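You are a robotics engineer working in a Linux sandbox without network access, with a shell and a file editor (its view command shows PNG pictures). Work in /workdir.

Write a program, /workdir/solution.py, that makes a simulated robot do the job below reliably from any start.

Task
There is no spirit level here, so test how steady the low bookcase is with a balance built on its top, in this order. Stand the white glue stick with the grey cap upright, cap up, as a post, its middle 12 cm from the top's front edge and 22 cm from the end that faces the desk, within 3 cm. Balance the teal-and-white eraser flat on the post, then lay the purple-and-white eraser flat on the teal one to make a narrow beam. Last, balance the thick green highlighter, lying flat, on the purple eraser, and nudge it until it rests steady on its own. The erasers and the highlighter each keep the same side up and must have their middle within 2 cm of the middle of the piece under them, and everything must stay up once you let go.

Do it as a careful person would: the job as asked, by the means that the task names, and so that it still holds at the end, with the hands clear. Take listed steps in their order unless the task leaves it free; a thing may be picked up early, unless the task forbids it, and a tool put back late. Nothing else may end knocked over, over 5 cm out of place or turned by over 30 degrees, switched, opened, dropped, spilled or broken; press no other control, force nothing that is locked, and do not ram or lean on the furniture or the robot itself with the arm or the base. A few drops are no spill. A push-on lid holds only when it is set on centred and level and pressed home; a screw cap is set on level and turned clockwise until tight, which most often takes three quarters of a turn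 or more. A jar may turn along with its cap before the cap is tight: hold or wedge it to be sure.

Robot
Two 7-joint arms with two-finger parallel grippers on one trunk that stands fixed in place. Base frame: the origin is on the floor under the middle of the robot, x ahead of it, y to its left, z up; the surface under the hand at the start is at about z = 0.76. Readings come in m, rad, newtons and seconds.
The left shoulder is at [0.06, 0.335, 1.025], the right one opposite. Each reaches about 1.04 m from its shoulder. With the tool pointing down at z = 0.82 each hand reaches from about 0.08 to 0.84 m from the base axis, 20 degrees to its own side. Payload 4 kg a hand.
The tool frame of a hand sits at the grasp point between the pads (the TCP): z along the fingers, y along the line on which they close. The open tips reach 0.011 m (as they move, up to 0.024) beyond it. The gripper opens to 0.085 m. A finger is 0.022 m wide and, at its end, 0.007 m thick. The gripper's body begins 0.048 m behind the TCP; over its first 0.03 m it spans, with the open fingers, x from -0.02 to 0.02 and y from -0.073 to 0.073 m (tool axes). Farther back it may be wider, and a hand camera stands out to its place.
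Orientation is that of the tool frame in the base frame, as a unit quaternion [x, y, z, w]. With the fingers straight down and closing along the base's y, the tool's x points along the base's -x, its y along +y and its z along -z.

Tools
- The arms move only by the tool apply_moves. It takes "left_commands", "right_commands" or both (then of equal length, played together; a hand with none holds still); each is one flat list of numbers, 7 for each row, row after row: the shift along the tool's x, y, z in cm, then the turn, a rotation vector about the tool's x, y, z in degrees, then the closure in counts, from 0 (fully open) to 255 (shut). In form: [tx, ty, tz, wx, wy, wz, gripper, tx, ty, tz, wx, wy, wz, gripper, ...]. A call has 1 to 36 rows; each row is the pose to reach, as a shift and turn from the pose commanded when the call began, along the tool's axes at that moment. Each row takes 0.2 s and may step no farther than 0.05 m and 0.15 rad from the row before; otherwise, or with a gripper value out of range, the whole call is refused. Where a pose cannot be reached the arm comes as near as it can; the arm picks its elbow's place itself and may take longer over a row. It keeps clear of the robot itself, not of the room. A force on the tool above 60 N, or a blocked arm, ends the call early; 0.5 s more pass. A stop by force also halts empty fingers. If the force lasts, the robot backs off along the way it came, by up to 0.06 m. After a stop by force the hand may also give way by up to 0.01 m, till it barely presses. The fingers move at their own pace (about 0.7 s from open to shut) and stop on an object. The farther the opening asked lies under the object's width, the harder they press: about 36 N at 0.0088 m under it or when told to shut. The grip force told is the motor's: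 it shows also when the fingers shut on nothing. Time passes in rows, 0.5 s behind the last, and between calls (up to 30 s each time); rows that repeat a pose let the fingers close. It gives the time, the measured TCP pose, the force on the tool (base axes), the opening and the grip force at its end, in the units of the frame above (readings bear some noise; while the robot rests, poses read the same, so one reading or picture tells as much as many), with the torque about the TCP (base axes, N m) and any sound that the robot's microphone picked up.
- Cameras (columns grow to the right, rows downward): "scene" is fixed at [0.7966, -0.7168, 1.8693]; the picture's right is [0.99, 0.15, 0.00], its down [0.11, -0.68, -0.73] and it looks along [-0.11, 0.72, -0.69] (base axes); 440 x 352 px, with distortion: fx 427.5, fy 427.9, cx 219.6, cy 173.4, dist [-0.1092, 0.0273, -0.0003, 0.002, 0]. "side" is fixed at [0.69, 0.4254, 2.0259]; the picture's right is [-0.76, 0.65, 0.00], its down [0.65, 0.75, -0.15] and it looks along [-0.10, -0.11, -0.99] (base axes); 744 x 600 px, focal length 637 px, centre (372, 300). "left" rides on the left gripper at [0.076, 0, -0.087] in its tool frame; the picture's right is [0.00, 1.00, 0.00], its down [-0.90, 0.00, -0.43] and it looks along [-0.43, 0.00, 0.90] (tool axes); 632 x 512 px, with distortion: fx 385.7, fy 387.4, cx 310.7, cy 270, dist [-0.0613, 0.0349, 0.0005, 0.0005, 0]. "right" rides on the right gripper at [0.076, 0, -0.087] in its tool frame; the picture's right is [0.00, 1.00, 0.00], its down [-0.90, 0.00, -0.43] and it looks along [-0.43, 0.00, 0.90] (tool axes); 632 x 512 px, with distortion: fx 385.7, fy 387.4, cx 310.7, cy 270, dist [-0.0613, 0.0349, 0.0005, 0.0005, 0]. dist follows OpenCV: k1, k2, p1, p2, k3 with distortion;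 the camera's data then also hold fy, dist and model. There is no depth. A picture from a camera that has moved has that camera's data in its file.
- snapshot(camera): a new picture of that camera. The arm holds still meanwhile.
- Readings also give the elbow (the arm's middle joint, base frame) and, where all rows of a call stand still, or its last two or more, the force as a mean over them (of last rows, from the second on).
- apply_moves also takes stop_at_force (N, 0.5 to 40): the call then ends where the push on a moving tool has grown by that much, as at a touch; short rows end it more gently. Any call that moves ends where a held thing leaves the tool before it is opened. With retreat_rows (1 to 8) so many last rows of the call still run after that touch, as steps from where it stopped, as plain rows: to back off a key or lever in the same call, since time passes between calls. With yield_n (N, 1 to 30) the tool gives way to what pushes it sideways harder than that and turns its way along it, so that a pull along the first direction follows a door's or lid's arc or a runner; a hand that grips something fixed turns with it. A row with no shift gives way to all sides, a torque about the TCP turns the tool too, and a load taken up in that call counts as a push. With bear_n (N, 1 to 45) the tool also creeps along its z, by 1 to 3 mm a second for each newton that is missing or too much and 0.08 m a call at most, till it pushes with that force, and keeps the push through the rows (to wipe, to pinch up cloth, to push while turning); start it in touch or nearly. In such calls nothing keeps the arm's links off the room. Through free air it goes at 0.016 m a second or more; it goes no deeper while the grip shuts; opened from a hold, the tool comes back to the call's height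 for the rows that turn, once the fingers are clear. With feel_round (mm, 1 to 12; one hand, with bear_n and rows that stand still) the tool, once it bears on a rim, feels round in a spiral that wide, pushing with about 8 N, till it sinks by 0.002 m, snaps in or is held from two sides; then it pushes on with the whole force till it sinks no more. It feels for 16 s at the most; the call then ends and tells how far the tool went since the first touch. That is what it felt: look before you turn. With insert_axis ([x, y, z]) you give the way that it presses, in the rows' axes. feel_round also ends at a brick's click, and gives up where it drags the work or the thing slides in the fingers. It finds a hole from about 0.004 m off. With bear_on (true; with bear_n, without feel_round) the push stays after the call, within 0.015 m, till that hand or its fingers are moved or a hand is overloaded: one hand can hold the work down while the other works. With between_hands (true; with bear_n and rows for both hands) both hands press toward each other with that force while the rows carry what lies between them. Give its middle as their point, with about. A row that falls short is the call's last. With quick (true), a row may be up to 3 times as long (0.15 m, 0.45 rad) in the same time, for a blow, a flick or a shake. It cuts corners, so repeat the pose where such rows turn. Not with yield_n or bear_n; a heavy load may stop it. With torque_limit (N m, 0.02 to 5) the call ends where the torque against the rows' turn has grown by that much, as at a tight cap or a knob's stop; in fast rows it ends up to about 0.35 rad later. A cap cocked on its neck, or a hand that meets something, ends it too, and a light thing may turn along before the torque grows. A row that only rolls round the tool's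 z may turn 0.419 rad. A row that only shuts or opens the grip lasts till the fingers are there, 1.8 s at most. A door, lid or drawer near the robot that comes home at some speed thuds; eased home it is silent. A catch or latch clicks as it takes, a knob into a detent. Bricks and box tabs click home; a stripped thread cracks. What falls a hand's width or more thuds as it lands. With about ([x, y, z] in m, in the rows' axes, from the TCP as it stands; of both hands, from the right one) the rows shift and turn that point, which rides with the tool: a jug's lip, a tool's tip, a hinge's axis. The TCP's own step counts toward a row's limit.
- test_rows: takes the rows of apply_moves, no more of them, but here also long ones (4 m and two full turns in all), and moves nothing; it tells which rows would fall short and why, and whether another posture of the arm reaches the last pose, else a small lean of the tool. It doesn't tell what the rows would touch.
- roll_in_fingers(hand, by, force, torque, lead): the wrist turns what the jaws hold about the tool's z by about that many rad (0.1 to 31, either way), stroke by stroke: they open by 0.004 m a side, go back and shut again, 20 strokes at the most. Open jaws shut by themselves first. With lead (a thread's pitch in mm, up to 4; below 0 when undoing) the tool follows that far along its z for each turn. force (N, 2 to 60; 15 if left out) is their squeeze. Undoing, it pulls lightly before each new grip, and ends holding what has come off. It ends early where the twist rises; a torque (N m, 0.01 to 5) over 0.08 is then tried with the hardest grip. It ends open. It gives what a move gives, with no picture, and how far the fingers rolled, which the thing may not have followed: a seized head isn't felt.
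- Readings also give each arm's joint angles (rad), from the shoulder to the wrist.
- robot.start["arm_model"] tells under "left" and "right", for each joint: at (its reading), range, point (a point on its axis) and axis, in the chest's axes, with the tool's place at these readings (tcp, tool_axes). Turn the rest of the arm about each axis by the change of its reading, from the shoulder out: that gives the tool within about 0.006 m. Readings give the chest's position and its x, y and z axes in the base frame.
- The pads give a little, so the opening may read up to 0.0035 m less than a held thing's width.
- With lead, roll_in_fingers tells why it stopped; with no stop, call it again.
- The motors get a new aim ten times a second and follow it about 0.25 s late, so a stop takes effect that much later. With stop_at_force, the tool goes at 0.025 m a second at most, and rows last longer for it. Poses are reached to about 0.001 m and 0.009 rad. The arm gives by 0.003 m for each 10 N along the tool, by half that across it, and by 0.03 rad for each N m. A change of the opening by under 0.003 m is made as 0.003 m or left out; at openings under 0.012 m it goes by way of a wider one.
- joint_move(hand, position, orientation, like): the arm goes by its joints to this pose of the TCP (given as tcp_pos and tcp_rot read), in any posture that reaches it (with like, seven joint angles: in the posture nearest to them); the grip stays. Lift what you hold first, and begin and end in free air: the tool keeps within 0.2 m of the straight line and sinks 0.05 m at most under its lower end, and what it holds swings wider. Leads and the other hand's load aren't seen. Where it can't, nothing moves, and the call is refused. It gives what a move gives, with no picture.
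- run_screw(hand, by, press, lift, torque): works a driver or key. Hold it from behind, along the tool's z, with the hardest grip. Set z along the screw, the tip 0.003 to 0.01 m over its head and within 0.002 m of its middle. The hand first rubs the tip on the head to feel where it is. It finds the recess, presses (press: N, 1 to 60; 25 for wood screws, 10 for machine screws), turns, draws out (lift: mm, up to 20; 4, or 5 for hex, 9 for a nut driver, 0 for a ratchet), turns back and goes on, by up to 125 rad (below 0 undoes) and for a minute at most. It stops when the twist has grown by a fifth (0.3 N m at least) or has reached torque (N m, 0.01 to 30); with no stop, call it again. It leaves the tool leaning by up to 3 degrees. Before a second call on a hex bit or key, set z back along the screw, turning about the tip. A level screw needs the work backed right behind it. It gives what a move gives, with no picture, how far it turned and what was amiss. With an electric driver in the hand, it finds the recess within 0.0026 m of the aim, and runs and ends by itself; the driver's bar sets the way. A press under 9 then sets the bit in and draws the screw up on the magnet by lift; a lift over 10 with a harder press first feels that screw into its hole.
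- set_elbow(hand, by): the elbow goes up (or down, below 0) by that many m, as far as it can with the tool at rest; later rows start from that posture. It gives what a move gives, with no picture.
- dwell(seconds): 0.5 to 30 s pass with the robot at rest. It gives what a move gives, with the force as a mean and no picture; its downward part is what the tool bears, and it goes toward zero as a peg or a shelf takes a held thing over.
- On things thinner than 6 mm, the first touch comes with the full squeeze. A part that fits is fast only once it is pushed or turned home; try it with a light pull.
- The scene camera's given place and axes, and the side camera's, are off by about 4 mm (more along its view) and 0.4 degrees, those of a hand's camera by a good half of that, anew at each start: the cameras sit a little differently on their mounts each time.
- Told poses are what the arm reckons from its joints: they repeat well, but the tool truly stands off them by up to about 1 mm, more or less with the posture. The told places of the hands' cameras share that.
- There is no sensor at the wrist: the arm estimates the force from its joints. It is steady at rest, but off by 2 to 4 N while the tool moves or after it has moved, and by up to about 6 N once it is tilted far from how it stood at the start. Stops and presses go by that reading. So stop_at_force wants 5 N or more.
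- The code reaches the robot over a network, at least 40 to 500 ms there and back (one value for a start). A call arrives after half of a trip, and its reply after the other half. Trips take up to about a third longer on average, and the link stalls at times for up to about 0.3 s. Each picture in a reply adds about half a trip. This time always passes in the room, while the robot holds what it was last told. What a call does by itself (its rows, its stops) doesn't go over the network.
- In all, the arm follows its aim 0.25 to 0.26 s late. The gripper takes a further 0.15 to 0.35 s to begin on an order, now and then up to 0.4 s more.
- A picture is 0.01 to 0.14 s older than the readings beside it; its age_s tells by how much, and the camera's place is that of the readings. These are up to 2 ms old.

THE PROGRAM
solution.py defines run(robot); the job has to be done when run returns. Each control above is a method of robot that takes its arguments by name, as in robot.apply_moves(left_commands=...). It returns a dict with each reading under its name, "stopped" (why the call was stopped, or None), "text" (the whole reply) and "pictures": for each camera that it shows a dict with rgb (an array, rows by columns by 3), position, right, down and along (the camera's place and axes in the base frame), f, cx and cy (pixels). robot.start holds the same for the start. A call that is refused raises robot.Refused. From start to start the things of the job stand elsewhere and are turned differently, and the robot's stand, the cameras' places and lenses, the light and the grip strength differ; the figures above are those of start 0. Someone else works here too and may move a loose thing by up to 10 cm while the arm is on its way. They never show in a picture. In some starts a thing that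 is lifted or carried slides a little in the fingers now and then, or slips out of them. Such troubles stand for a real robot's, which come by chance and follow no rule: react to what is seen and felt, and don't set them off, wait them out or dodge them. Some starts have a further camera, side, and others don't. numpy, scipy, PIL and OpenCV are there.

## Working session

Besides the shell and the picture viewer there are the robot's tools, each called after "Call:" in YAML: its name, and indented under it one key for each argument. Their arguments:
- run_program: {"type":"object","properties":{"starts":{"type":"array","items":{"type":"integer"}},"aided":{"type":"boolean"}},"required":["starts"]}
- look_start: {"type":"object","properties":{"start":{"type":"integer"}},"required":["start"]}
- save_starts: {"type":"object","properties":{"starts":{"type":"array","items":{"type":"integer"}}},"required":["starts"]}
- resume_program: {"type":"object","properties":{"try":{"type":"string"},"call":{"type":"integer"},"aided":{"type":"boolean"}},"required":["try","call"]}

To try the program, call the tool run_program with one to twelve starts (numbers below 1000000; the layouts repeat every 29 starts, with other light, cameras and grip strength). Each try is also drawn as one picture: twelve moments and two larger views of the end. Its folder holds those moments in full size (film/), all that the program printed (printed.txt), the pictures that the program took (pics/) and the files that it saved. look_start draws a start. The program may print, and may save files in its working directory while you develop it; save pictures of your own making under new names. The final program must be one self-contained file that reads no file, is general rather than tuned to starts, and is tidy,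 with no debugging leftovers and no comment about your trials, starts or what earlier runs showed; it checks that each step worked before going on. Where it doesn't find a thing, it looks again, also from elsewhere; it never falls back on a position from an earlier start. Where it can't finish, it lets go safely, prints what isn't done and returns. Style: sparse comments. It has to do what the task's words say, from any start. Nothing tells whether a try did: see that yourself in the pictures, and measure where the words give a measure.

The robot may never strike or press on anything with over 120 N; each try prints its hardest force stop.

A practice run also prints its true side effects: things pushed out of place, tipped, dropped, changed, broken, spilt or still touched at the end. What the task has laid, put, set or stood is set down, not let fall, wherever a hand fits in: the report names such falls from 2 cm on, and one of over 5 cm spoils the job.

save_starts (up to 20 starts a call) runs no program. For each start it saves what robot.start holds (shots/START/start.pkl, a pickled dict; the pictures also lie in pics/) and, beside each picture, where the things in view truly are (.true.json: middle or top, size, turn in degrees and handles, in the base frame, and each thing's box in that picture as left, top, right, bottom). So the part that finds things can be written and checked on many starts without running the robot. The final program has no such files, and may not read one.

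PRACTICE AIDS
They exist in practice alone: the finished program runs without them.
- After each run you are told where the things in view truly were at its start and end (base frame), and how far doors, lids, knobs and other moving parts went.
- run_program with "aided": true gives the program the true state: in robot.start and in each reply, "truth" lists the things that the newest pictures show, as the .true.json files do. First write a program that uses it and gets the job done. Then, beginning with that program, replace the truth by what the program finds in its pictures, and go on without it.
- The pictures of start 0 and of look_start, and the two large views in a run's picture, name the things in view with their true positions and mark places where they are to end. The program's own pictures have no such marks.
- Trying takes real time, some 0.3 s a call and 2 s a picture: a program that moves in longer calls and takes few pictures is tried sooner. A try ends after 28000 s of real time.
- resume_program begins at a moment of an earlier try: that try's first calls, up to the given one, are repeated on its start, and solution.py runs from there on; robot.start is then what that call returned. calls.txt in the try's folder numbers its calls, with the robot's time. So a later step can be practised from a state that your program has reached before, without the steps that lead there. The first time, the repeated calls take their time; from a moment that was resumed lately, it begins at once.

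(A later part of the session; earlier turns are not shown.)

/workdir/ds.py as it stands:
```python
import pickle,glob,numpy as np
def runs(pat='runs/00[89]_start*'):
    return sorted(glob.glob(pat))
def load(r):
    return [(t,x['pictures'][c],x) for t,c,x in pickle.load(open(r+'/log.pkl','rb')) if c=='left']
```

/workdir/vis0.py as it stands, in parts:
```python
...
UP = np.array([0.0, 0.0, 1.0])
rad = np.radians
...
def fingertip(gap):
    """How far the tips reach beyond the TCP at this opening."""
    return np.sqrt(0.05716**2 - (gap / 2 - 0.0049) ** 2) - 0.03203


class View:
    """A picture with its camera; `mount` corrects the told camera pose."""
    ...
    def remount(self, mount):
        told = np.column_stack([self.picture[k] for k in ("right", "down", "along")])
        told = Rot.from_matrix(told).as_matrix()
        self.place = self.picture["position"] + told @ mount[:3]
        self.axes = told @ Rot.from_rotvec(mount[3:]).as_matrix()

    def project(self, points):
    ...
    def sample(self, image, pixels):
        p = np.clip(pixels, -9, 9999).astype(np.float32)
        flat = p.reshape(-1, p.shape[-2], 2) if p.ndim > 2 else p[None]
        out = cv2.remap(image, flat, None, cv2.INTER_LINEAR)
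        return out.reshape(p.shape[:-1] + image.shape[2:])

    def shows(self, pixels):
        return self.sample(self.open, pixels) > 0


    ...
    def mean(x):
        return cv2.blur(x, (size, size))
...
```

View /workdir/v/a.png

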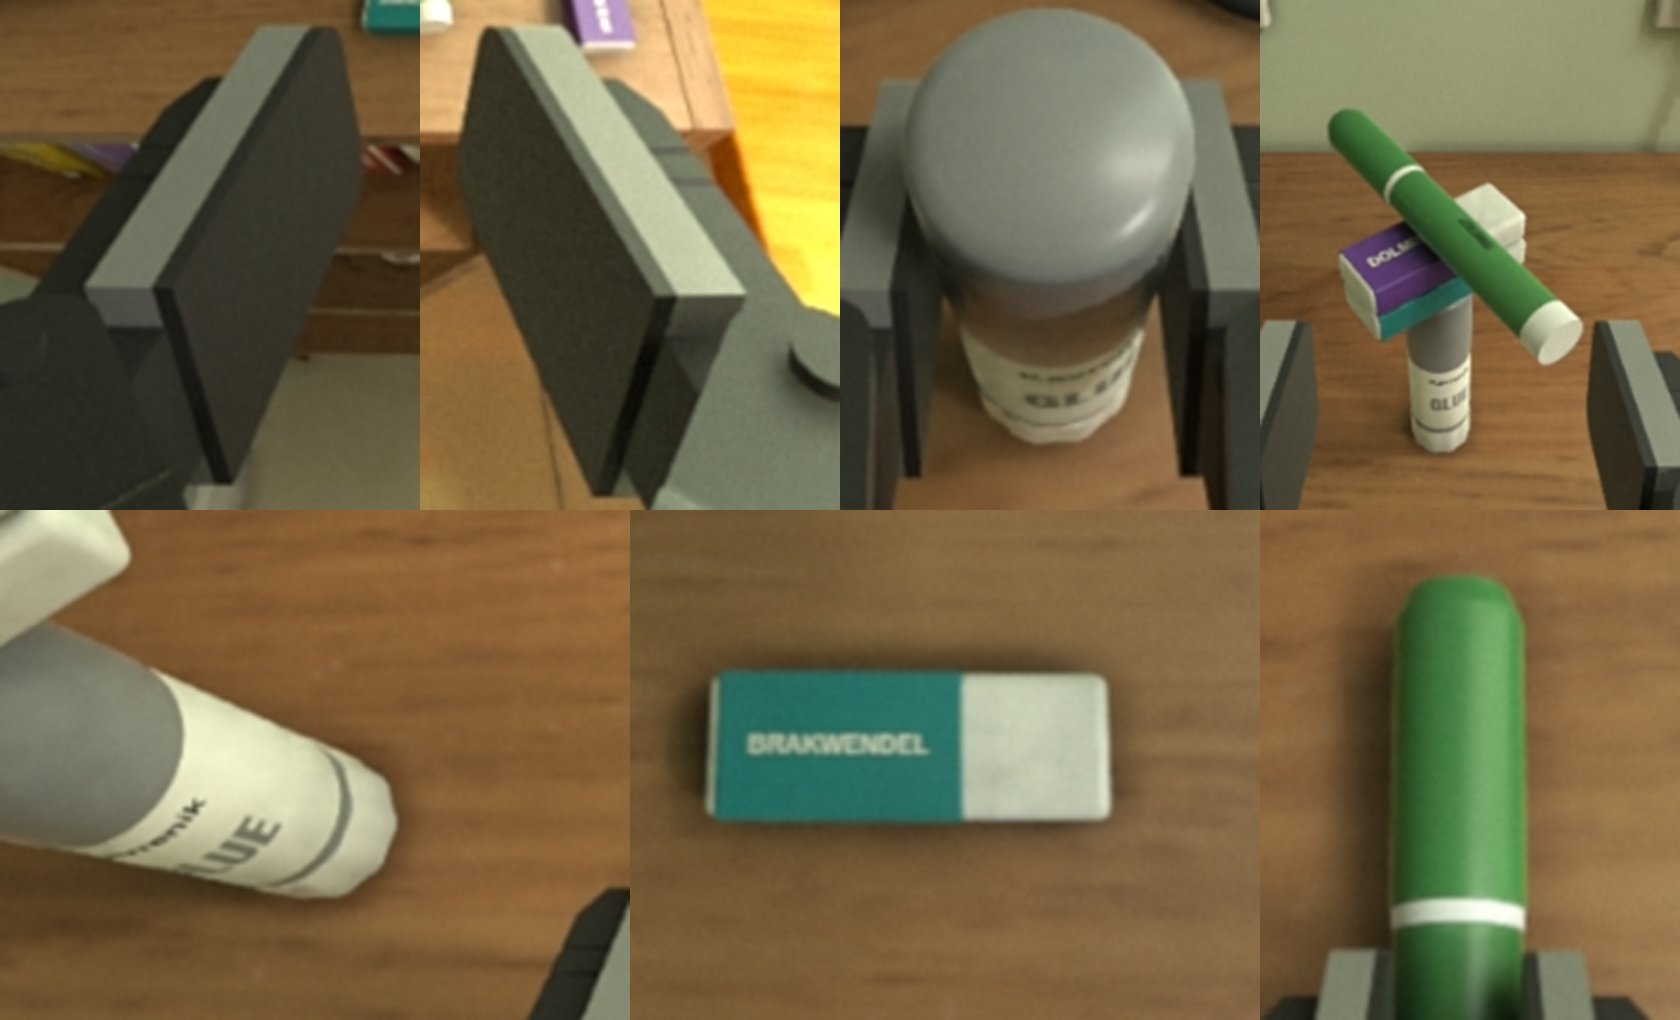

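```bash
cd /workdir; python3 - <<'E'
import ds
from vis0 import *
np.set_printoptions(precision=2,suppress=True,linewidth=200)
for r in ds.runs():
    L=ds.load(r)
    rel=[];rr=[]
    for t,p,x in L:
        v=View(p); rel.append(x['rot'].T@(v.place-x['pos'])); rr.append(Rot.from_matrix(x['rot'].T@v.axes).as_rotvec())
    t,p,x=L[0]; g=p['rgb'].astype(float).sum(-1)
    def peak(a,o):
        d=np.abs(np.gradient(a)); i=d[1:-1].argmax()+1; return o+i+(d[i+1]-d[i-1])/2/(2*d[i]-d[i-1]-d[i+1])
    print(r[5:],np.mean(rel,0)*1000,np.std(rel,0)*1000,np.degrees(np.mean(rr,0)),np.degrees(np.std(rr,0)),'%.1f %.1f %.1f'%(peak(g[400,105:160],105),peak(g[400,465:520],465),peak(g[395:445,98:106].mean(1),395)), p['f'],p['cx'],p['cy'])
E
```

```text
008_start0 [ 74.73   0.09 -86.56] [0.19 0.22 0.26] [-19.97 -20.02  88.39] [0.06 0.06 0.04] 112.6 506.8 423.8 385.7 310.7 270.0
008_start2 [ 75.06  -0.38 -86.29] [0.35 0.27 0.31] [-19.93 -19.9   88.47] [0.08 0.09 0.05] 114.0 505.0 423.0 385.7 310.7 270.0
008_start3 [ 74.85  -0.3  -86.47] [0.4  0.28 0.31] [-20.   -19.93  88.34] [0.09 0.07 0.05] 119.2 513.6 429.1 385.7 310.7 270.0
009_start1 [ 75.13   0.27 -86.54] [0.26 0.33 0.25] [-19.98 -19.92  88.34] [0.08 0.06 0.05] 104.7 507.4 394.8 385.7 310.7 270.0
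009_start10 [ 74.77  -0.13 -86.6 ] [0.37 0.33 0.34] [-20.05 -19.94  88.41] [0.07 0.06 0.06] 115.6 506.3 431.3 385.7 310.7 270.0
009_start11 [ 74.92  -0.18 -86.57] [0.22 0.3  0.24] [-19.92 -20.02  88.51] [0.07 0.07 0.05] 115.3 497.0 432.0 385.7 310.7 270.0
009_start13 [ 75.02  -0.16 -86.65] [0.19 0.27 0.22] [-19.95 -20.01  88.45] [0.05 0.07 0.04] 119.4 502.4 428.3 385.7 310.7 270.0
009_start18 [ 75.14   0.25 -86.25] [0.32 0.4  0.27] [-19.96 -19.88  88.39] [0.08 0.06 0.06] 122.2 498.3 426.1 385.7 310.7 270.0
009_start19 [ 75.35  -0.18 -86.21] [0.33 0.32 0.27] [-19.98 -20.05  88.46] [0.07 0.08 0.05] 116.0 508.0 427.5 385.7 310.7 270.0
009_start25 [ 74.71   0.26 -86.46] [0.36 0.27 0.33] [-19.86 -20.02  88.3 ] [0.06 0.08 0.05] 121.2 500.0 423.0 385.7 310.7 270.0
009_start5 [ 74.8    0.03 -86.58] [0.24 0.3  0.25] [-19.96 -20.04  88.38] [0.07 0.05 0.05] 123.4 501.9 427.7 385.7 310.7 270.0
009_start6 [ 75.28  -0.21 -86.16] [0.23 0.28 0.2 ] [-19.95 -19.95  88.39] [0.06 0.06 0.05] 111.9 493.4 412.1 385.7 310.7 270.0
009_start7 [ 74.92  -0.13 -86.66] [0.3  0.3  0.32] [-20.03 -19.94  88.41] [0.06 0.07 0.06] 118.8 510.7 425.5 385.7 310.7 270.0
009_start8 [ 75.23   0.31 -86.47] [0.36 0.29 0.32] [-20.06 -20.04  88.39] [0.07 0.07 0.06] 123.9 502.9 443.6 385.7 310.7 270.0
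009_start9 [ 74.96   0.22 -86.56] [0.3  0.26 0.29] [-19.98 -20.    88.37] [0.07 0.06 0.06] 116.5 490.1 439.6 385.7 310.7 270.0
```

```bash
cd /workdir; cat > t3.py <<'E'
import ds,pickle
from vis0 import *
np.set_printoptions(precision=2,suppress=True,linewidth=200)
NOM_P=np.array([0.075,0,-0.0865]); NOM_R=Rot.from_rotvec(np.radians([-19.97,-19.98,88.40])).as_matrix()
def pad_pts(G,gap):
    x,yi,yo,zt,zb=G; g=gap/2; tip=fingertip(gap); P=[];N=[];T=[];K=[]
    for s in (1,-1):
        for u in np.linspace(0.06,0.94,12):
            z=tip+zb+(zt-zb)*u
            P+= [(x,s*(g+yi),z),(x,s*(g+yo),z)]; N+=[(0,-s,0),(0,s,0)]; T+=[(0,0,1)]*2; K+=[0,1]
        for u in np.linspace(0.25,0.75,5):
            y=s*(g+yi+(yo-yi)*u)
            P+= [(x,y,tip+zb),(x,y,tip+zt)]; N+=[(0,0,-1),(0,0,1)]; T+=[(0,1,0)]*2; K+=[2,3]
    return map(np.array,(P,N,T,K))
def normals(v,P,N,T):
    p=v.project(P); t=v.project(P+1e-4*T)-p; n=np.c_[-t[:,1],t[:,0]]; n/=np.linalg.norm(n,axis=1)[:,None]
    n*=np.sign(((v.project(P+1e-4*N)-p)*n).sum(1))[:,None]
    return p,n
def find(v,p,n,reach):
    ts=np.arange(-reach-1,reach+1.01,0.25)
    c=v.sample(v.rgb,p[:,None]+ts[None,:,None]*n[:,None])
    c=ndimage.gaussian_filter1d(c,2.5,axis=1,order=1,mode='nearest')
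    e=np.linalg.norm(c,axis=2)[:,3:-3]; ts=ts[3:-3]
    i=e[:,1:-1].argmax(1)+1; k=np.arange(len(p)); a,b,cc=e[k,i-1],e[k,i],e[k,i+1]
    ok=(b>=a)&(b>=cc)&(b>1.5)
    return p+n*(ts[i]+0.25*np.clip((cc-a)/2/(2*b-a-cc+1e-9),-1,1))[:,None],ok
G=np.array([0.011,0.0012,0.0075,0,-0.0375]); data=[]
def cam(p): 
    q=dict(p); q['position']=NOM_P; q['right'],q['down'],q['along']=NOM_R.T; return View(q)
for r in ds.runs():
    L=ds.load(r); V=[cam(p) for t,p,x in L[:4]]
    P,N,T,K=pad_pts(G,0.0852)
    d=np.stack(np.meshgrid(*[np.arange(-9,9.1,0.6)/1000]*3),-1).reshape(-1,3)
    g=np.median([np.log(v.rgb.sum(-1)+20) for v in V],0).astype(np.float32); v=V[0]
    s=K<3
    a=v.sample(g,v.project((P-0.0007*N)[s][None]-d[:,None])); b=v.sample(g,v.project((P+0.0007*N)[s][None]-d[:,None]))
    sc=np.clip(a-b,-0.4,0.4).mean(1); m=np.r_[NOM_R.T@d[sc.argmax()],0,0,0]
    data.append([r,V,m,None]); print(r[5:],m[:3]*1000,sc.max())
for it in range(4):
    P,N,T,K=pad_pts(G,0.0852)
    for D in data:
        obs=[]
        for v in D[1]:
            v.remount(D[2]); p,n=normals(v,P,N,T); q,ok=find(v,p,n,3 if it<2 else 2); obs.append((q,n,ok))
        D[3]=obs
    def res(x):
        G2=G+np.r_[0,x[:4]]; P=next(pad_pts(G2,0.0852)); out=[x[:4]/0.002]
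        for k,D in enumerate(data):
            m=x[4+6*k:10+6*k]; v=D[1][0]; v.remount(m); p=v.project(P)
            for q,n,ok in D[3]: out.append((((p-q)*n).sum(1)*ok)/0.4)
            out+=[m[:3]/0.0025,m[3:]/0.004]
        return np.concatenate(out)
    f=optimize.least_squares(res,np.r_[np.zeros(4),np.concatenate([D[2] for D in data])],loss='soft_l1',x_scale=0.002)
    G=G+np.r_[0,f.x[:4]]
    for k,D in enumerate(data): D[2]=f.x[4+6*k:10+6*k]
    print(G*1000,np.median(np.abs(f.fun))*0.4,np.percentile(np.abs(f.fun),95)*.4)
old=pickle.load(open('calib.pkl','rb'))
for D in data: print(D[0][5:],D[2][:3]*1000,np.degrees(D[2][3:]),'   BA',old[D[0]][0][:3]*1000,np.degrees(old[D[0]][0][3:]))
print(np.mean([D[2] for D in data],0)*1000)
pickle.dump({D[0]:D[2] for D in data},open('pads.pkl','wb'))
E
python3 t3.py | tail -21
```

```text
009_start9 [ 2.4  -2.71 -1.29] 0.3534965
[ 11.     0.6    6.16  -2.06 -37.82] 0.5175269742210699 2.6891568455531636
[ 11.     0.09   5.32  -6.36 -39.6 ] 0.2718588328676979 2.8809451869023253
[ 11.    -0.12   4.96  -7.66 -40.33] 0.18755593792565103 1.6954568517893411
[ 11.    -0.18   4.88  -7.91 -40.55] 0.17853925436215667 1.6190577125028967
008_start0 [0.21 3.24 0.32] [-0.61 -0.02 -0.12]    BA [ 0.1  -0.28  1.46] [-0.66 -0.1   0.22]
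008_start2 [ 5.91 -1.55  4.28] [-2.17 -2.31  1.16]    BA [-0.59 -0.06  4.66] [-0.05 -0.01  0.29]
008_start3 [3.54 0.36 1.19] [-2.04 -1.9   0.9 ]    BA [ 0.62 -0.37  2.11] [-0.34  0.02  0.32]
009_start1 [1.25 4.36 3.14] [-0.38  0.06 -0.22]    BA [0.2  2.96 3.54] [-0.23  0.03 -0.2 ]
009_start10 [4.96 0.57 1.04] [-1.53 -2.09  0.83]    BA [ 0.29 -2.4   1.78] [-0.29 -0.07 -0.32]
009_start11 [ 6.44 -0.92 -0.4 ] [-1.96 -2.18  0.93]    BA [ 1.18  2.19 -0.15] [0.25 0.03 0.11]
009_start13 [ 4.51  0.35 -1.1 ] [-1.44 -1.88  0.76]    BA [ 0.48 -0.94 -2.32] [ 0.03 -0.11 -0.02]
009_start18 [ 0.32  1.96 -3.34] [-0.31  0.06  0.25]    BA [ 1.16  0.01 -2.48] [-0.06  0.03  0.39]
009_start19 [-0.54  0.89  4.81] [-0.44  0.15 -0.05]    BA [-0.48 -0.54  5.14] [-0.07  0.15  0.02]
009_start25 [ 4.86 -0.21 -3.08] [-1.88 -1.99  0.63]    BA [ 0.12  5.89 -3.9 ] [0.34 0.07 0.38]
009_start5 [ 5.07 -0.81 -2.15] [-1.92 -2.28  0.83]    BA [-1.33  2.34 -0.92] [ 0.14 -0.09 -0.11]
009_start6 [ 6.93 -2.48  2.85] [-2.06 -2.11  0.92]    BA [ 2.01 -1.42  2.87] [-0.02  0.1   0.14]
009_start7 [ 1.35  1.48 -4.29] [-0.3   0.04 -0.17]    BA [ 1.93 -1.04 -4.31] [-0.08 -0.05 -0.12]
009_start8 [ 4.12 -0.64  0.54] [-1.42 -1.36  2.16]    BA [ 0.25 -0.62  1.39] [ 0.23 -0.12  0.38]
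009_start9 [ 7.11 -2.22 -0.26] [-1.82 -2.15  1.07]    BA [ 0.89 -0.93 -0.77] [0.05 0.02 0.16]
[  3.74   0.29   0.24 -23.59 -23.22  11.47]
```

```bash
cd /workdir; python3 - <<'E'
import ds
from vis0 import *
np.set_printoptions(precision=2,suppress=True,linewidth=200)
NOM_P=np.array([0.075,0,-0.0865]); NOM_R=Rot.from_rotvec(np.radians([-19.97,-19.98,88.40])).as_matrix()
def bp(px,x=0.011):
    n=(np.array(px,float).reshape(-1,1,2)-[310.7,270])/[385.7,387.4]
    n=cv2.undistortPoints(n,np.eye(3),np.array([-0.0613,0.0349,0.0005,0.0005,0])).reshape(-1,2)
    r=np.c_[n,np.ones(len(n))]@NOM_R.T
    return (NOM_P+r*((x-NOM_P[0])/r[:,0])[:,None])*1000
a=np.array([(262,28),(308,28),(155,288),(90,288),(174,288)])/3+(60,320)-0.33
print(bp(a)); print(bp(np.array([(362,185),(232,480)])/3+(60,320)-.33,-0.011))
b=(np.array([(560,27),(500,27),(672,295),(744,295),(655,295)])-(420,0))/3+(432,320)-0.33
print(bp(b));print(bp((np.array([(458,180),(592,495)])-(420,0))/3+(432,320)-.33,-0.011))
E
```

```text
[[ 11.   -48.34   7.61]
 [ 11.   -43.76   7.66]
 [ 11.   -43.54 -25.64]
 [ 11.   -48.32 -25.72]
 [ 11.   -42.14 -25.62]]
[[-11.   -42.51  10.15]
 [-11.   -42.68 -24.98]]
[[ 11.    49.45   7.76]
 [ 11.    43.48   7.82]
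 [ 11.    44.32 -26.3 ]
 [ 11.    49.57 -26.38]
 [ 11.    43.09 -26.28]]
[[-11.    43.7   10.93]
 [-11.    43.12 -26.28]]
```

```bash
cd /workdir; sed -i 's/G=np.array(\[0.011,0.0012,0.0075,0,-0.0375\])/G=np.array([0.011,0.0013,0.0063,-0.0033,-0.037])/' t3.py; python3 t3.py | tail -20
```

```text
[ 11.     1.35   6.42  -3.59 -37.6 ] 0.07497758807650326 0.3113196156729934
[ 11.     1.32   6.39  -3.76 -37.75] 0.07116000728283603 0.3042487099868061
[ 11.     1.3    6.37  -3.81 -37.79] 0.07177817158637921 0.29137904967442496
[ 11.     1.29   6.36  -3.84 -37.81] 0.07077509812587125 0.2928137065966522
008_start0 [0.2  1.46 0.17] [-0.36 -0.02 -0.12]    BA [ 0.1  -0.28  1.46] [-0.66 -0.1   0.22]
008_start2 [-0.06 -0.53  3.91] [ 0.02  0.23 -0.01]    BA [-0.59 -0.06  4.66] [-0.05 -0.01  0.29]
008_start3 [-1.36  1.06  1.19] [-0.24  0.13  0.07]    BA [ 0.62 -0.37  2.11] [-0.34  0.02  0.32]
009_start1 [1.25 2.62 3.07] [-0.11  0.08 -0.23]    BA [0.2  2.96 3.54] [-0.23  0.03 -0.2 ]
009_start10 [-0.03  1.17  0.9 ] [ 0.23  0.01 -0.04]    BA [ 0.29 -2.4   1.78] [-0.29 -0.07 -0.32]
009_start11 [ 0.78  0.05 -0.74] [ 0.05  0.18 -0.07]    BA [ 1.18  2.19 -0.15] [0.25 0.03 0.11]
009_start13 [ 0.04  0.75 -1.33] [ 0.17 -0.02 -0.01]    BA [ 0.48 -0.94 -2.32] [ 0.03 -0.11 -0.02]
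009_start18 [ 0.29  0.18 -3.62] [-0.05  0.07  0.24]    BA [ 1.16  0.01 -2.48] [-0.06  0.03  0.39]
009_start19 [-0.6  -0.93  4.78] [-0.15  0.17 -0.06]    BA [-0.48 -0.54  5.14] [-0.07  0.15  0.02]
009_start25 [-0.45  0.65 -3.28] [-0.05  0.18 -0.24]    BA [ 0.12  5.89 -3.9 ] [0.34 0.07 0.38]
009_start5 [-0.44  0.17 -2.39] [ 0.03 -0.03 -0.11]    BA [-1.33  2.34 -0.92] [ 0.14 -0.09 -0.11]
009_start6 [ 1.49 -1.85  2.43] [-0.15  0.19 -0.11]    BA [ 2.01 -1.42  2.87] [-0.02  0.1   0.14]
009_start7 [ 1.42 -0.35 -4.6 ] [-0.05  0.03 -0.17]    BA [ 1.93 -1.04 -4.31] [-0.08 -0.05 -0.12]
009_start8 [-0.3  -1.29  1.22] [0.08 0.   0.24]    BA [ 0.25 -0.62  1.39] [ 0.23 -0.12  0.38]
009_start9 [ 1.88 -1.54 -0.72] [0.06 0.03 0.11]    BA [ 0.89 -0.93 -0.77] [0.05 0.02 0.16]
[ 0.27  0.11  0.06 -0.63  1.44 -0.58]
```

```bash
cd /workdir; cat > t4.py <<'E'
import ds,pickle
from vis0 import *
np.set_printoptions(precision=2,suppress=True,linewidth=200)
pads=pickle.load(open('pads.pkl','rb'))
rng=np.random.default_rng(0)
img=np.full((800,900,3),255,np.uint8); img2=img.copy()
col=dict(wood=(0,90,170),teal=(150,150,0),purple=(180,0,130),green=(0,170,0),white=(200,160,255),cap=(90,90,90),body=(0,200,230),wall=(255,120,0))
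S={k:[] for k in col}
for r in ds.runs():
    L=ds.load(r); C={k:[] for k in col}
    for t,p,x in L:
        if not(t in 'ABCD' or t.split()[0] in('pre','above','grip','near')): continue
        v=View(p,(x['pos'],x['rot'],x['gap']),pads[r]); T=x['T']
        def add(k,P):
            px=v.project(np.array(P)); ok=v.shows(px)
            C[k].append(v.sample(v.rgb,px)[ok])
        n=12; U=lambda a,b: rng.uniform(a,b,n)
        if t in 'ABCD': add('wood',np.c_[U(0.84,0.87),U(0.1,0.25),np.full(n,0.9)]); add('wall',np.c_[np.full(n,1.0),U(0.12,0.27),U(1.05,1.1)])
        for k in ('teal','purple','hl','glue'):
            if t not in 'ABCD' and not t.endswith(k): continue
            c=np.array(T[k]['centre']); a=rad(T[k]['yaw']); h=np.array([np.cos(a),np.sin(a),0]); s=np.cross(UP,h)
            if k in('teal','purple'):
                add(k,c+U(-.025,0.003)[:,None]*h+(U(.005,.008)*rng.choice([-1,1],n))[:,None]*s+0.006*UP)
                add('white',c+U(.013,0.026)[:,None]*h+U(-.007,.007)[:,None]*s+0.006*UP)
            if k=='hl': add('green',c+U(.025,0.05)[:,None]*h+U(-.005,.005)[:,None]*s)
            if k=='glue':
                d=v.place-c; d[2]=0; d/=np.linalg.norm(d); s=np.cross(UP,d)
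                add('cap',c+U(.018,.044)[:,None]*UP+0.011*d+U(-.007,.007)[:,None]*s); add('body',c+U(-.044,0)[:,None]*UP+0.011*d+U(-.007,.007)[:,None]*s)
    C={k:np.log(np.concatenate(c)+6) for k,c in C.items()}
    f=lambda c:np.c_[c[:,0]-c[:,1],c[:,2]-c[:,1],c[:,1]]
    w=np.median(f(C['wood']),0)
    print(r[5:],'wood',w,'white',np.median(f(C['white']),0),'cap',np.median(f(C['cap']),0))
    for k in col:
        F=f(C[k])-w; S[k].append(F)
        for a,b,_ in F: cv2.circle(img,(int(700+a*380),int(600-b*380)),1,col[k],-1)
for k in col:
    F=np.concatenate(S[k]); print(k,np.percentile(F,[3,50,97],axis=0).T.ravel())
for a in np.arange(-1.5,0.6,0.5): cv2.putText(img,'%.1f'%a,(int(700+a*380)-10,790),0,0.5,(0,0,0)); cv2.putText(img,'%.1f'%(a+1),(0,int(600-(a+1)*380)),0,0.5,(0,0,0))
cv2.imwrite('v/a.png',img)
E
python3 t4.py
```

```text
008_start0 wood [ 0.3  -0.51  4.61] white [-0.04 -0.17  5.35] cap [-0.01 -0.22  4.56]
008_start2 wood [ 0.31 -0.55  4.79] white [-0.03 -0.18  5.48] cap [-0.02 -0.23  4.78]
008_start3 wood [ 0.3  -0.49  4.65] white [-0.05 -0.15  5.36] cap [-0.02 -0.13  4.66]
009_start1 wood [ 0.32 -0.54  4.58] white [-0.03 -0.19  5.31] cap [-0.03 -0.21  4.63]
009_start10 wood [ 0.37 -0.55  4.75] white [ 0.01 -0.18  5.51] cap [ 0.06 -0.19  4.76]
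009_start11 wood [ 0.32 -0.47  4.63] white [-0.03 -0.13  5.39] cap [-0.01 -0.13  4.64]
009_start13 wood [ 0.34 -0.51  4.63] white [-0.01 -0.16  5.4 ] cap [ 0.03 -0.2   4.53]
009_start18 wood [ 0.32 -0.55  4.56] white [-0.03 -0.19  5.35] cap [ 0.02 -0.22  4.47]
009_start19 wood [ 0.34 -0.52  4.56] white [-0.02 -0.17  5.27] cap [ 0.01 -0.23  4.52]
009_start25 wood [ 0.27 -0.5   4.54] white [-0.07 -0.15  5.26] cap [-0.07 -0.15  4.6 ]
009_start5 wood [ 0.29 -0.46  4.75] white [-0.04 -0.11  5.46] cap [-0.03 -0.11  4.81]
009_start6 wood [ 0.29 -0.51  4.75] white [-0.05 -0.15  5.52] cap [-0.01 -0.17  4.71]
009_start7 wood [ 0.32 -0.48  4.68] white [-0.03 -0.13  5.41] cap [-0.01 -0.13  4.67]
009_start8 wood [ 0.28 -0.49  4.63] white [-0.07 -0.15  5.39] cap [-0.05 -0.14  4.59]
009_start9 wood [ 0.32 -0.55  4.64] white [-0.03 -0.18  5.38] cap [ 0.   -0.16  4.69]
wood [-0.08  0.    0.03 -0.05  0.    0.08 -0.19  0.    0.17]
teal [-1.4  -1.28 -1.02  0.32  0.37  0.39 -0.34  0.08  0.27]
purple [-0.2  -0.1   0.01  0.69  0.87  1.06 -1.15 -0.13  0.31]
green [-0.91 -0.85 -0.67 -0.27 -0.13  0.06 -0.31  0.18  0.56]
white [-0.37 -0.35 -0.3   0.22  0.35  0.47 -0.15  0.74  0.94]
cap [-0.37 -0.32 -0.11  0.11  0.34  0.42 -0.47 -0.01  0.29]
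body [-0.35 -0.31 -0.25  0.18  0.32  0.38 -0.03  0.42  0.74]
wall [-0.36 -0.35 -0.33  0.22  0.25  0.28  0.42  0.52  0.62]
```

View /workdir/v/a.png

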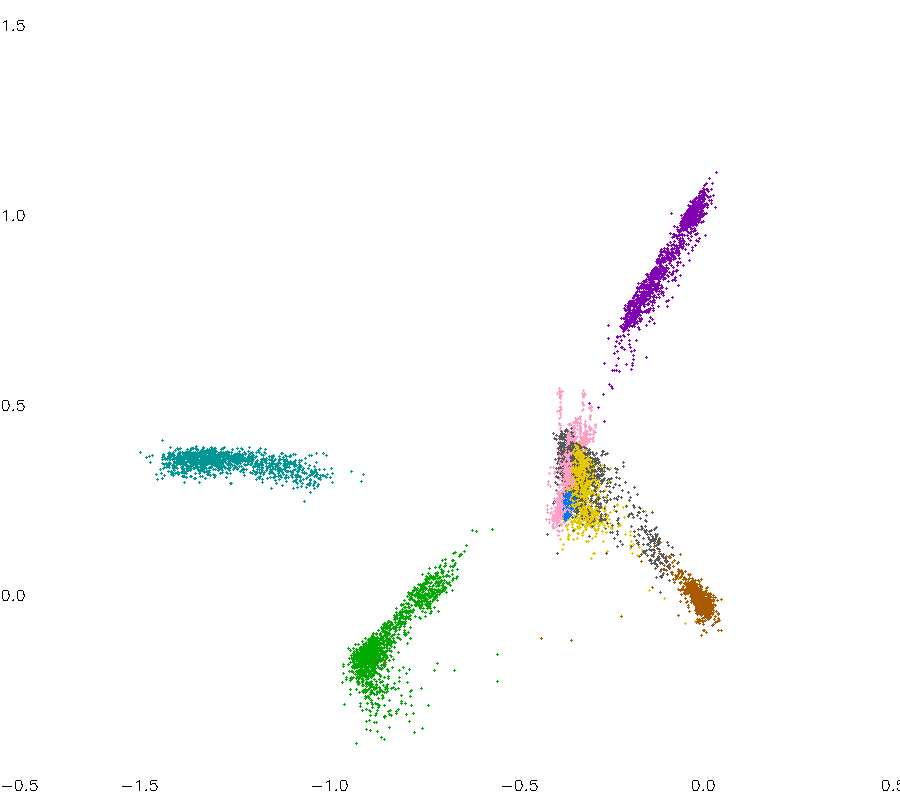

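```bash
cd /workdir && ls -la && cat solution.py
```

```text
total 100
drwxr-xr-x  7 agent agent 4096 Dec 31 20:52 .
drwxr-xr-x 22 root  root  4096 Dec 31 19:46 ..
-rw-r--r--  1 agent agent 9638 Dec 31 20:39 aided1.py
-rw-r--r--  1 agent agent 1846 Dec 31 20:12 base.py
-rw-r--r--  1 agent agent 1894 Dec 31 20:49 calib.pkl
-rw-r--r--  1 agent agent  213 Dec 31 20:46 ds.py
-rw-r--r--  1 agent agent  591 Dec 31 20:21 lm.py
-rw-r--r--  1 agent agent  550 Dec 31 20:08 mont.py
-rw-r--r--  1 agent agent 1568 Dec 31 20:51 pads.pkl
drwxr-xr-x  2 agent agent 4096 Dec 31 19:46 pics
drwxr-xr-x 25 agent agent 4096 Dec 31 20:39 runs
drwxr-xr-x 42 agent agent 4096 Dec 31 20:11 shots
-rw-r--r--  1 agent agent 9638 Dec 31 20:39 solution.py
drwxr-xr-x  3 agent agent 4096 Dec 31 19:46 start0
-rw-r--r--  1 agent agent  762 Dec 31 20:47 t1.py
-rw-r--r--  1 agent agent  444 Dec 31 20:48 t2.py
-rw-r--r--  1 agent agent 3146 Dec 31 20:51 t3.py
-rw-r--r--  1 agent agent 2399 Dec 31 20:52 t4.py
drwxr-xr-x  2 agent agent 4096 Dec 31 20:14 v
-rw-r--r--  1 agent agent 7102 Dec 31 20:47 vis0.py
import pickle
import numpy as np
from scipy.spatial.transform import Rotation as Rot
rad = np.radians
UP = np.array([0, 0, 1.0])
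def counts(gap): return float(np.clip(255 * (1 - gap / 0.0853), 0, 255))
def tip(gap): return 0.011 + np.sqrt(0.05716**2 - (gap / 2 - 0.0049)**2) - 0.04303
def low(gap, t): return tip(gap) * np.cos(t) + 0.011 * np.sin(t)
def H(a): return np.array([np.cos(a), np.sin(a), 0])

def tool_axes(azimuth, tilt):
    h = H(azimuth)
    z = np.sin(tilt) * h - np.cos(tilt) * UP
    x = np.cos(tilt) * h + np.sin(tilt) * UP
    return np.column_stack([x, np.cross(z, x), z])

class Arm:
    def __init__(self, robot, side):
        self.robot, self.side = robot, side
        self.grip = 0
        self.hook = lambda r: None
        self.read(robot.start)
        self.aim, self.aim_rot = self.pos.copy(), self.rot.copy()

    def read(self, reply):
        self.reply = reply
        s = self.side
        self.pos = np.array(reply[s + "_tcp_pos"], float)
        self.rot = Rot.from_quat(reply[s + "_tcp_rot"]).as_matrix()
        self.gap = reply[s + "_finger_gap"]
        self.force = np.array(reply[s + "_ft_force"])
        self.joints = np.array(reply[s + "_joint angles"])
        self.hook(reply)
        return reply

    def send(self, rows, **kw):
        r = self.read(self.robot.apply_moves(**{self.side + "_commands": [float(v) for r in rows for v in r]}, **kw))
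        if r['stopped']:
            print('STOP', r['stopped'])
            self.aim, self.aim_rot = self.pos.copy(), self.rot.copy()
        else:
            e = np.array(rows[-1])
            self.aim = self.aim + self.aim_rot @ e[:3] / 100
            self.aim_rot = self.aim_rot @ Rot.from_rotvec(np.radians(e[3:6])).as_matrix()
            if np.linalg.norm(self.aim - self.pos) > 0.004: print('OFF', self.aim, self.pos, self.joints, {k: v for k, v in r.items() if not k.startswith(('left_', 'right_', 'chest', 'text', 'truth', 'pictures'))})
        return r

    def go(self, pos, rot=None, step=0.03, turn=0.12, **kw):
        rot = self.aim_rot if rot is None else rot
        d = self.aim_rot.T @ (np.array(pos) - self.aim)
        w = Rot.from_matrix(self.aim_rot.T @ rot).as_rotvec()
        n = int(min(36, max(1, np.ceil(max(np.linalg.norm(d) / step, np.linalg.norm(w) / turn)))))
        return self.send([[*(100 * d * k / n), *np.degrees(w * k / n), self.grip] for k in range(1, n + 1)], **kw)

    def roll(self, a):
        n = int(np.ceil(abs(a) / 0.3))
        return self.send([[0, 0, 0, 0, 0, np.degrees(a * k / n), self.grip] for k in range(1, n + 1)])

    def jaws(self, g, n=1):
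        g0, self.grip = self.grip, g
        return self.send([[0, 0, 0, 0, 0, 0, g0 + (g - g0) * k / n] for k in range(1, n + 1)])

def run(robot):
    log = []
    try: job(robot, log)
    finally: pickle.dump(log, open('log.pkl', 'wb'))

def job(robot, log):
    L, R = Arm(robot, 'left'), Arm(robot, 'right')
    T = {'teal': dict(centre=[0.73, 0.38, 0.906]), 'purple': dict(centre=[0.74, 0.03, 0.906])}
    state = {'held': None, 'rel': None, 'tag': ''}
    def hook(r):
        new = {}
        er = [t for t in r['truth'] if t['name'] == 'eraser']
        if len(er) == 2: new['teal'], new['purple'] = er
        elif len(er) == 1:
            new[min(('teal', 'purple'), key=lambda n: np.linalg.norm(np.subtract(T[n]['centre'], er[0]['centre'])))] = er[0]
        for t in r['truth']:
            if t['name'] == 'glue stick': new['glue'] = t
            if t['name'] == 'highlighter': new['hl'] = t
        for n, t in new.items():
            if n == state['held']:
                rel = np.r_[1000 * L.rot.T @ (t['centre'] - L.pos), t['tilt']]
                if state['rel'] is not None and np.abs(rel - state['rel']).max() > 3: print('SLIDE', n, state['tag'], r.get('clock'), np.round(state['rel'], 1), np.round(rel, 1), t['centre'], t['yaw'], L.gap); state['rel'] = rel
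                if state['rel'] is None: state['rel'] = rel
            elif n in T and np.linalg.norm(np.subtract(T[n]['centre'], t['centre'])) > 0.0025:
                print('MOVED', n, state['tag'], r.get('clock'), T[n]['centre'], t['centre'], t['yaw'], t['tilt'], 'tcp', L.pos)
            T[n] = t
    L.hook = hook; hook(robot.start)
    def snap(tag, cams=('left',)):
        state['tag'] = tag
        for c in cams:
            r = robot.snapshot(camera=c); hook(r); r['pos'], r['rot'], r['gap'] = L.pos, L.rot, L.gap
            r['T'] = dict(T)
            log.append((tag, c, r))
    def settle(zmin):
        hist = [(L.pos[2], L.force[2])]
        while L.aim[2] > zmin:
            L.go(L.aim - 0.001 * UP)
            hist.append((L.pos[2], L.force[2]))
            if len(hist) > 2 and hist[-3][0] - L.pos[2] < 0.0006 and L.force[2] - hist[-3][1] > 1.0: break
        z = L.pos[2]
        L.go(L.aim + UP * max(0, z - L.aim[2] - 0.0005))
        return z, [(round(1000 * (a - z), 1), b) for a, b in hist[-5:]]
    R.go([0.30, -0.22, 1.22])
    rot = tool_axes(0, rad(45))
    L.read(robot.joint_move(hand='left', position=[0.48, 0.28, 1.24], orientation=Rot.from_matrix(rot).as_quat().tolist(), like=[0, 0, 0, 1.6, 0, 0.7, 0]))
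    L.aim, L.aim_rot = np.array([0.48, 0.28, 1.24]), rot
    
    L.go([0.58, 0.25, 1.24], tool_axes(0, rad(55))); snap('A')
    L.go([0.60, 0.12, 1.20], tool_axes(rad(30), rad(50))); snap('B')
    L.go([0.62, 0.33, 1.20], tool_axes(rad(-30), rad(45))); snap('C')
    L.go([0.72, 0.15, 1.15], tool_axes(rad(-15), rad(38))); snap('D')
    goal = np.array([0.803, 0.205, 0.9])
    top = 0.9
    for name, w, h in (('glue', 0.025, 0.097), ('teal', 0.022, 0.0118), ('purple', 0.022, 0.0118), ('hl', 0.0165, 0.017)):
        for attempt in range(3):
            L.go(np.r_[L.aim[:2], max(1.09, L.aim[2])])
            for look in range(4):
                c = np.array(T[name]['centre']); yaw = rad(T[name]['yaw'])
                radial = np.arctan2(c[1] - 0.335, c[0] - 0.06)
                if name == 'glue':
                    if T[name]['tilt'] > 20: print('FALLEN'); return
                    a0, t = radial + (rad(15) if c[1] > 0.33 else 0), rad(50 if c[0] < 0.9 else 55)
                    a1, width = 0, w
                    p = c + [0, 0, 0.022] - 0.008 * tool_axes(a0, t)[:, 2]
                    pre = p - 0.04 * H(a0) + 0.065 * UP
                else:
                    t = rad(40)
                    ks = range(4) if name != 'hl' else (0, 2)
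                    k = min(ks, key=lambda k: abs((yaw + k * np.pi / 2 - radial + np.pi) % (2 * np.pi) - np.pi))
                    a0 = (yaw + k * np.pi / 2 + np.pi) % (2 * np.pi) - np.pi
                    width = 0.062 if k % 2 else w
                    a1 = rad(35) if k % 2 or name == 'hl' else rad(-55)
                    off = tip(width) * np.sin(t) - 0.011 * np.cos(t) + 0.002
                    p = np.array([*c[:2], 0.9 + low(width, t) + (0.003 if name == 'hl' else 0.002)]) - off * H(a0)
                    pre = p + 0.05 * UP
                L.jaws(counts(min(0.0853, width + 0.03)))
                state['tag'] = 'to ' + name
                if look: L.go(np.r_[L.aim[:2], 1.09])
                L.go(np.r_[pre[:2], 1.09], tool_axes(a0, t)); snap('above ' + name)
                if np.linalg.norm(T[name]['centre'] - c) > 0.003: continue
                L.go(pre); snap('pre ' + name)
                if np.linalg.norm(T[name]['centre'] - c) > 0.003: L.read(robot.dwell(seconds=1.5)); continue
                L.go(p, step=0.008); snap('at ' + name)
                if np.linalg.norm(T[name]['centre'] - c) < 0.003: break
            L.jaws(counts(width - 0.005), 6); state.update(held=name, rel=None); snap('grip ' + name)
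            
            r = L.go(p + 0.03 * UP, step=0.008); snap('lifted ' + name)
            rz = Rot.from_rotvec((a1 - a0) * UP).as_matrix()
            q = goal + rz @ (p - [c[0], c[1], 0.9]) + (top - 0.9) * UP
            if name != 'glue':
                away = H(np.arctan2(c[1] - goal[1], c[0] - goal[0]))
                s = q + away * 0.10
                if L.gap > width - 0.003 and not r['stopped']:
                    r = L.go(np.r_[s[:2], p[2] + 0.03], step=0.015); snap('staged ' + name)
                if L.gap > width - 0.003 and not r['stopped']:
                    r = L.go(np.r_[s[:2], q[2] + 0.02], step=0.015); snap('risen ' + name)
            if L.gap > width - 0.003 and not r['stopped']:
                r = L.go(q + 0.02 * UP, tool_axes(a1, t), step=0.015, turn=0.08); snap('carried ' + name)
            if L.gap > width - 0.003 and not r['stopped']:
                e = (goal if name == 'glue' else np.array(T['glue']['centre'])) - T[name]['centre']
                q = L.aim + [e[0], e[1], top - T[name]['foot_top_z'][0]]
                r = L.go(q + 0.003 * UP, step=0.006); snap('near ' + name)
            if L.gap < width - 0.003 or r['stopped']:
                L.read(robot.dwell(seconds=2)); print('LOST', name, T[name]['centre'], T[name]['yaw'], T[name]['tilt'], L.gap, L.pos, [k for k in r if 'sound' in k or 'hear' in k]); state['held'] = None
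                snap('lost ' + name, ('left', 'scene')); continue
            z, hist = settle(q[2] - 0.006)
            
            snap('down ' + name); state['held'] = None
            L.jaws(counts(width + 0.006), 10); snap('released ' + name)
            
            L.jaws(counts(min(0.0853, width + 0.03)), 4)
            L.go(L.aim + ([-0.04, 0, 0.065] if name == 'glue' else [0, 0, 0.05]), step=0.01); snap('clear ' + name)
            break
        top += h
    L.go([0.68, 0.20, 1.10], tool_axes(0, rad(70))); snap('side')
    L.go([0.75, 0.20, 1.12], tool_axes(0, rad(40))); snap('end')
    
```

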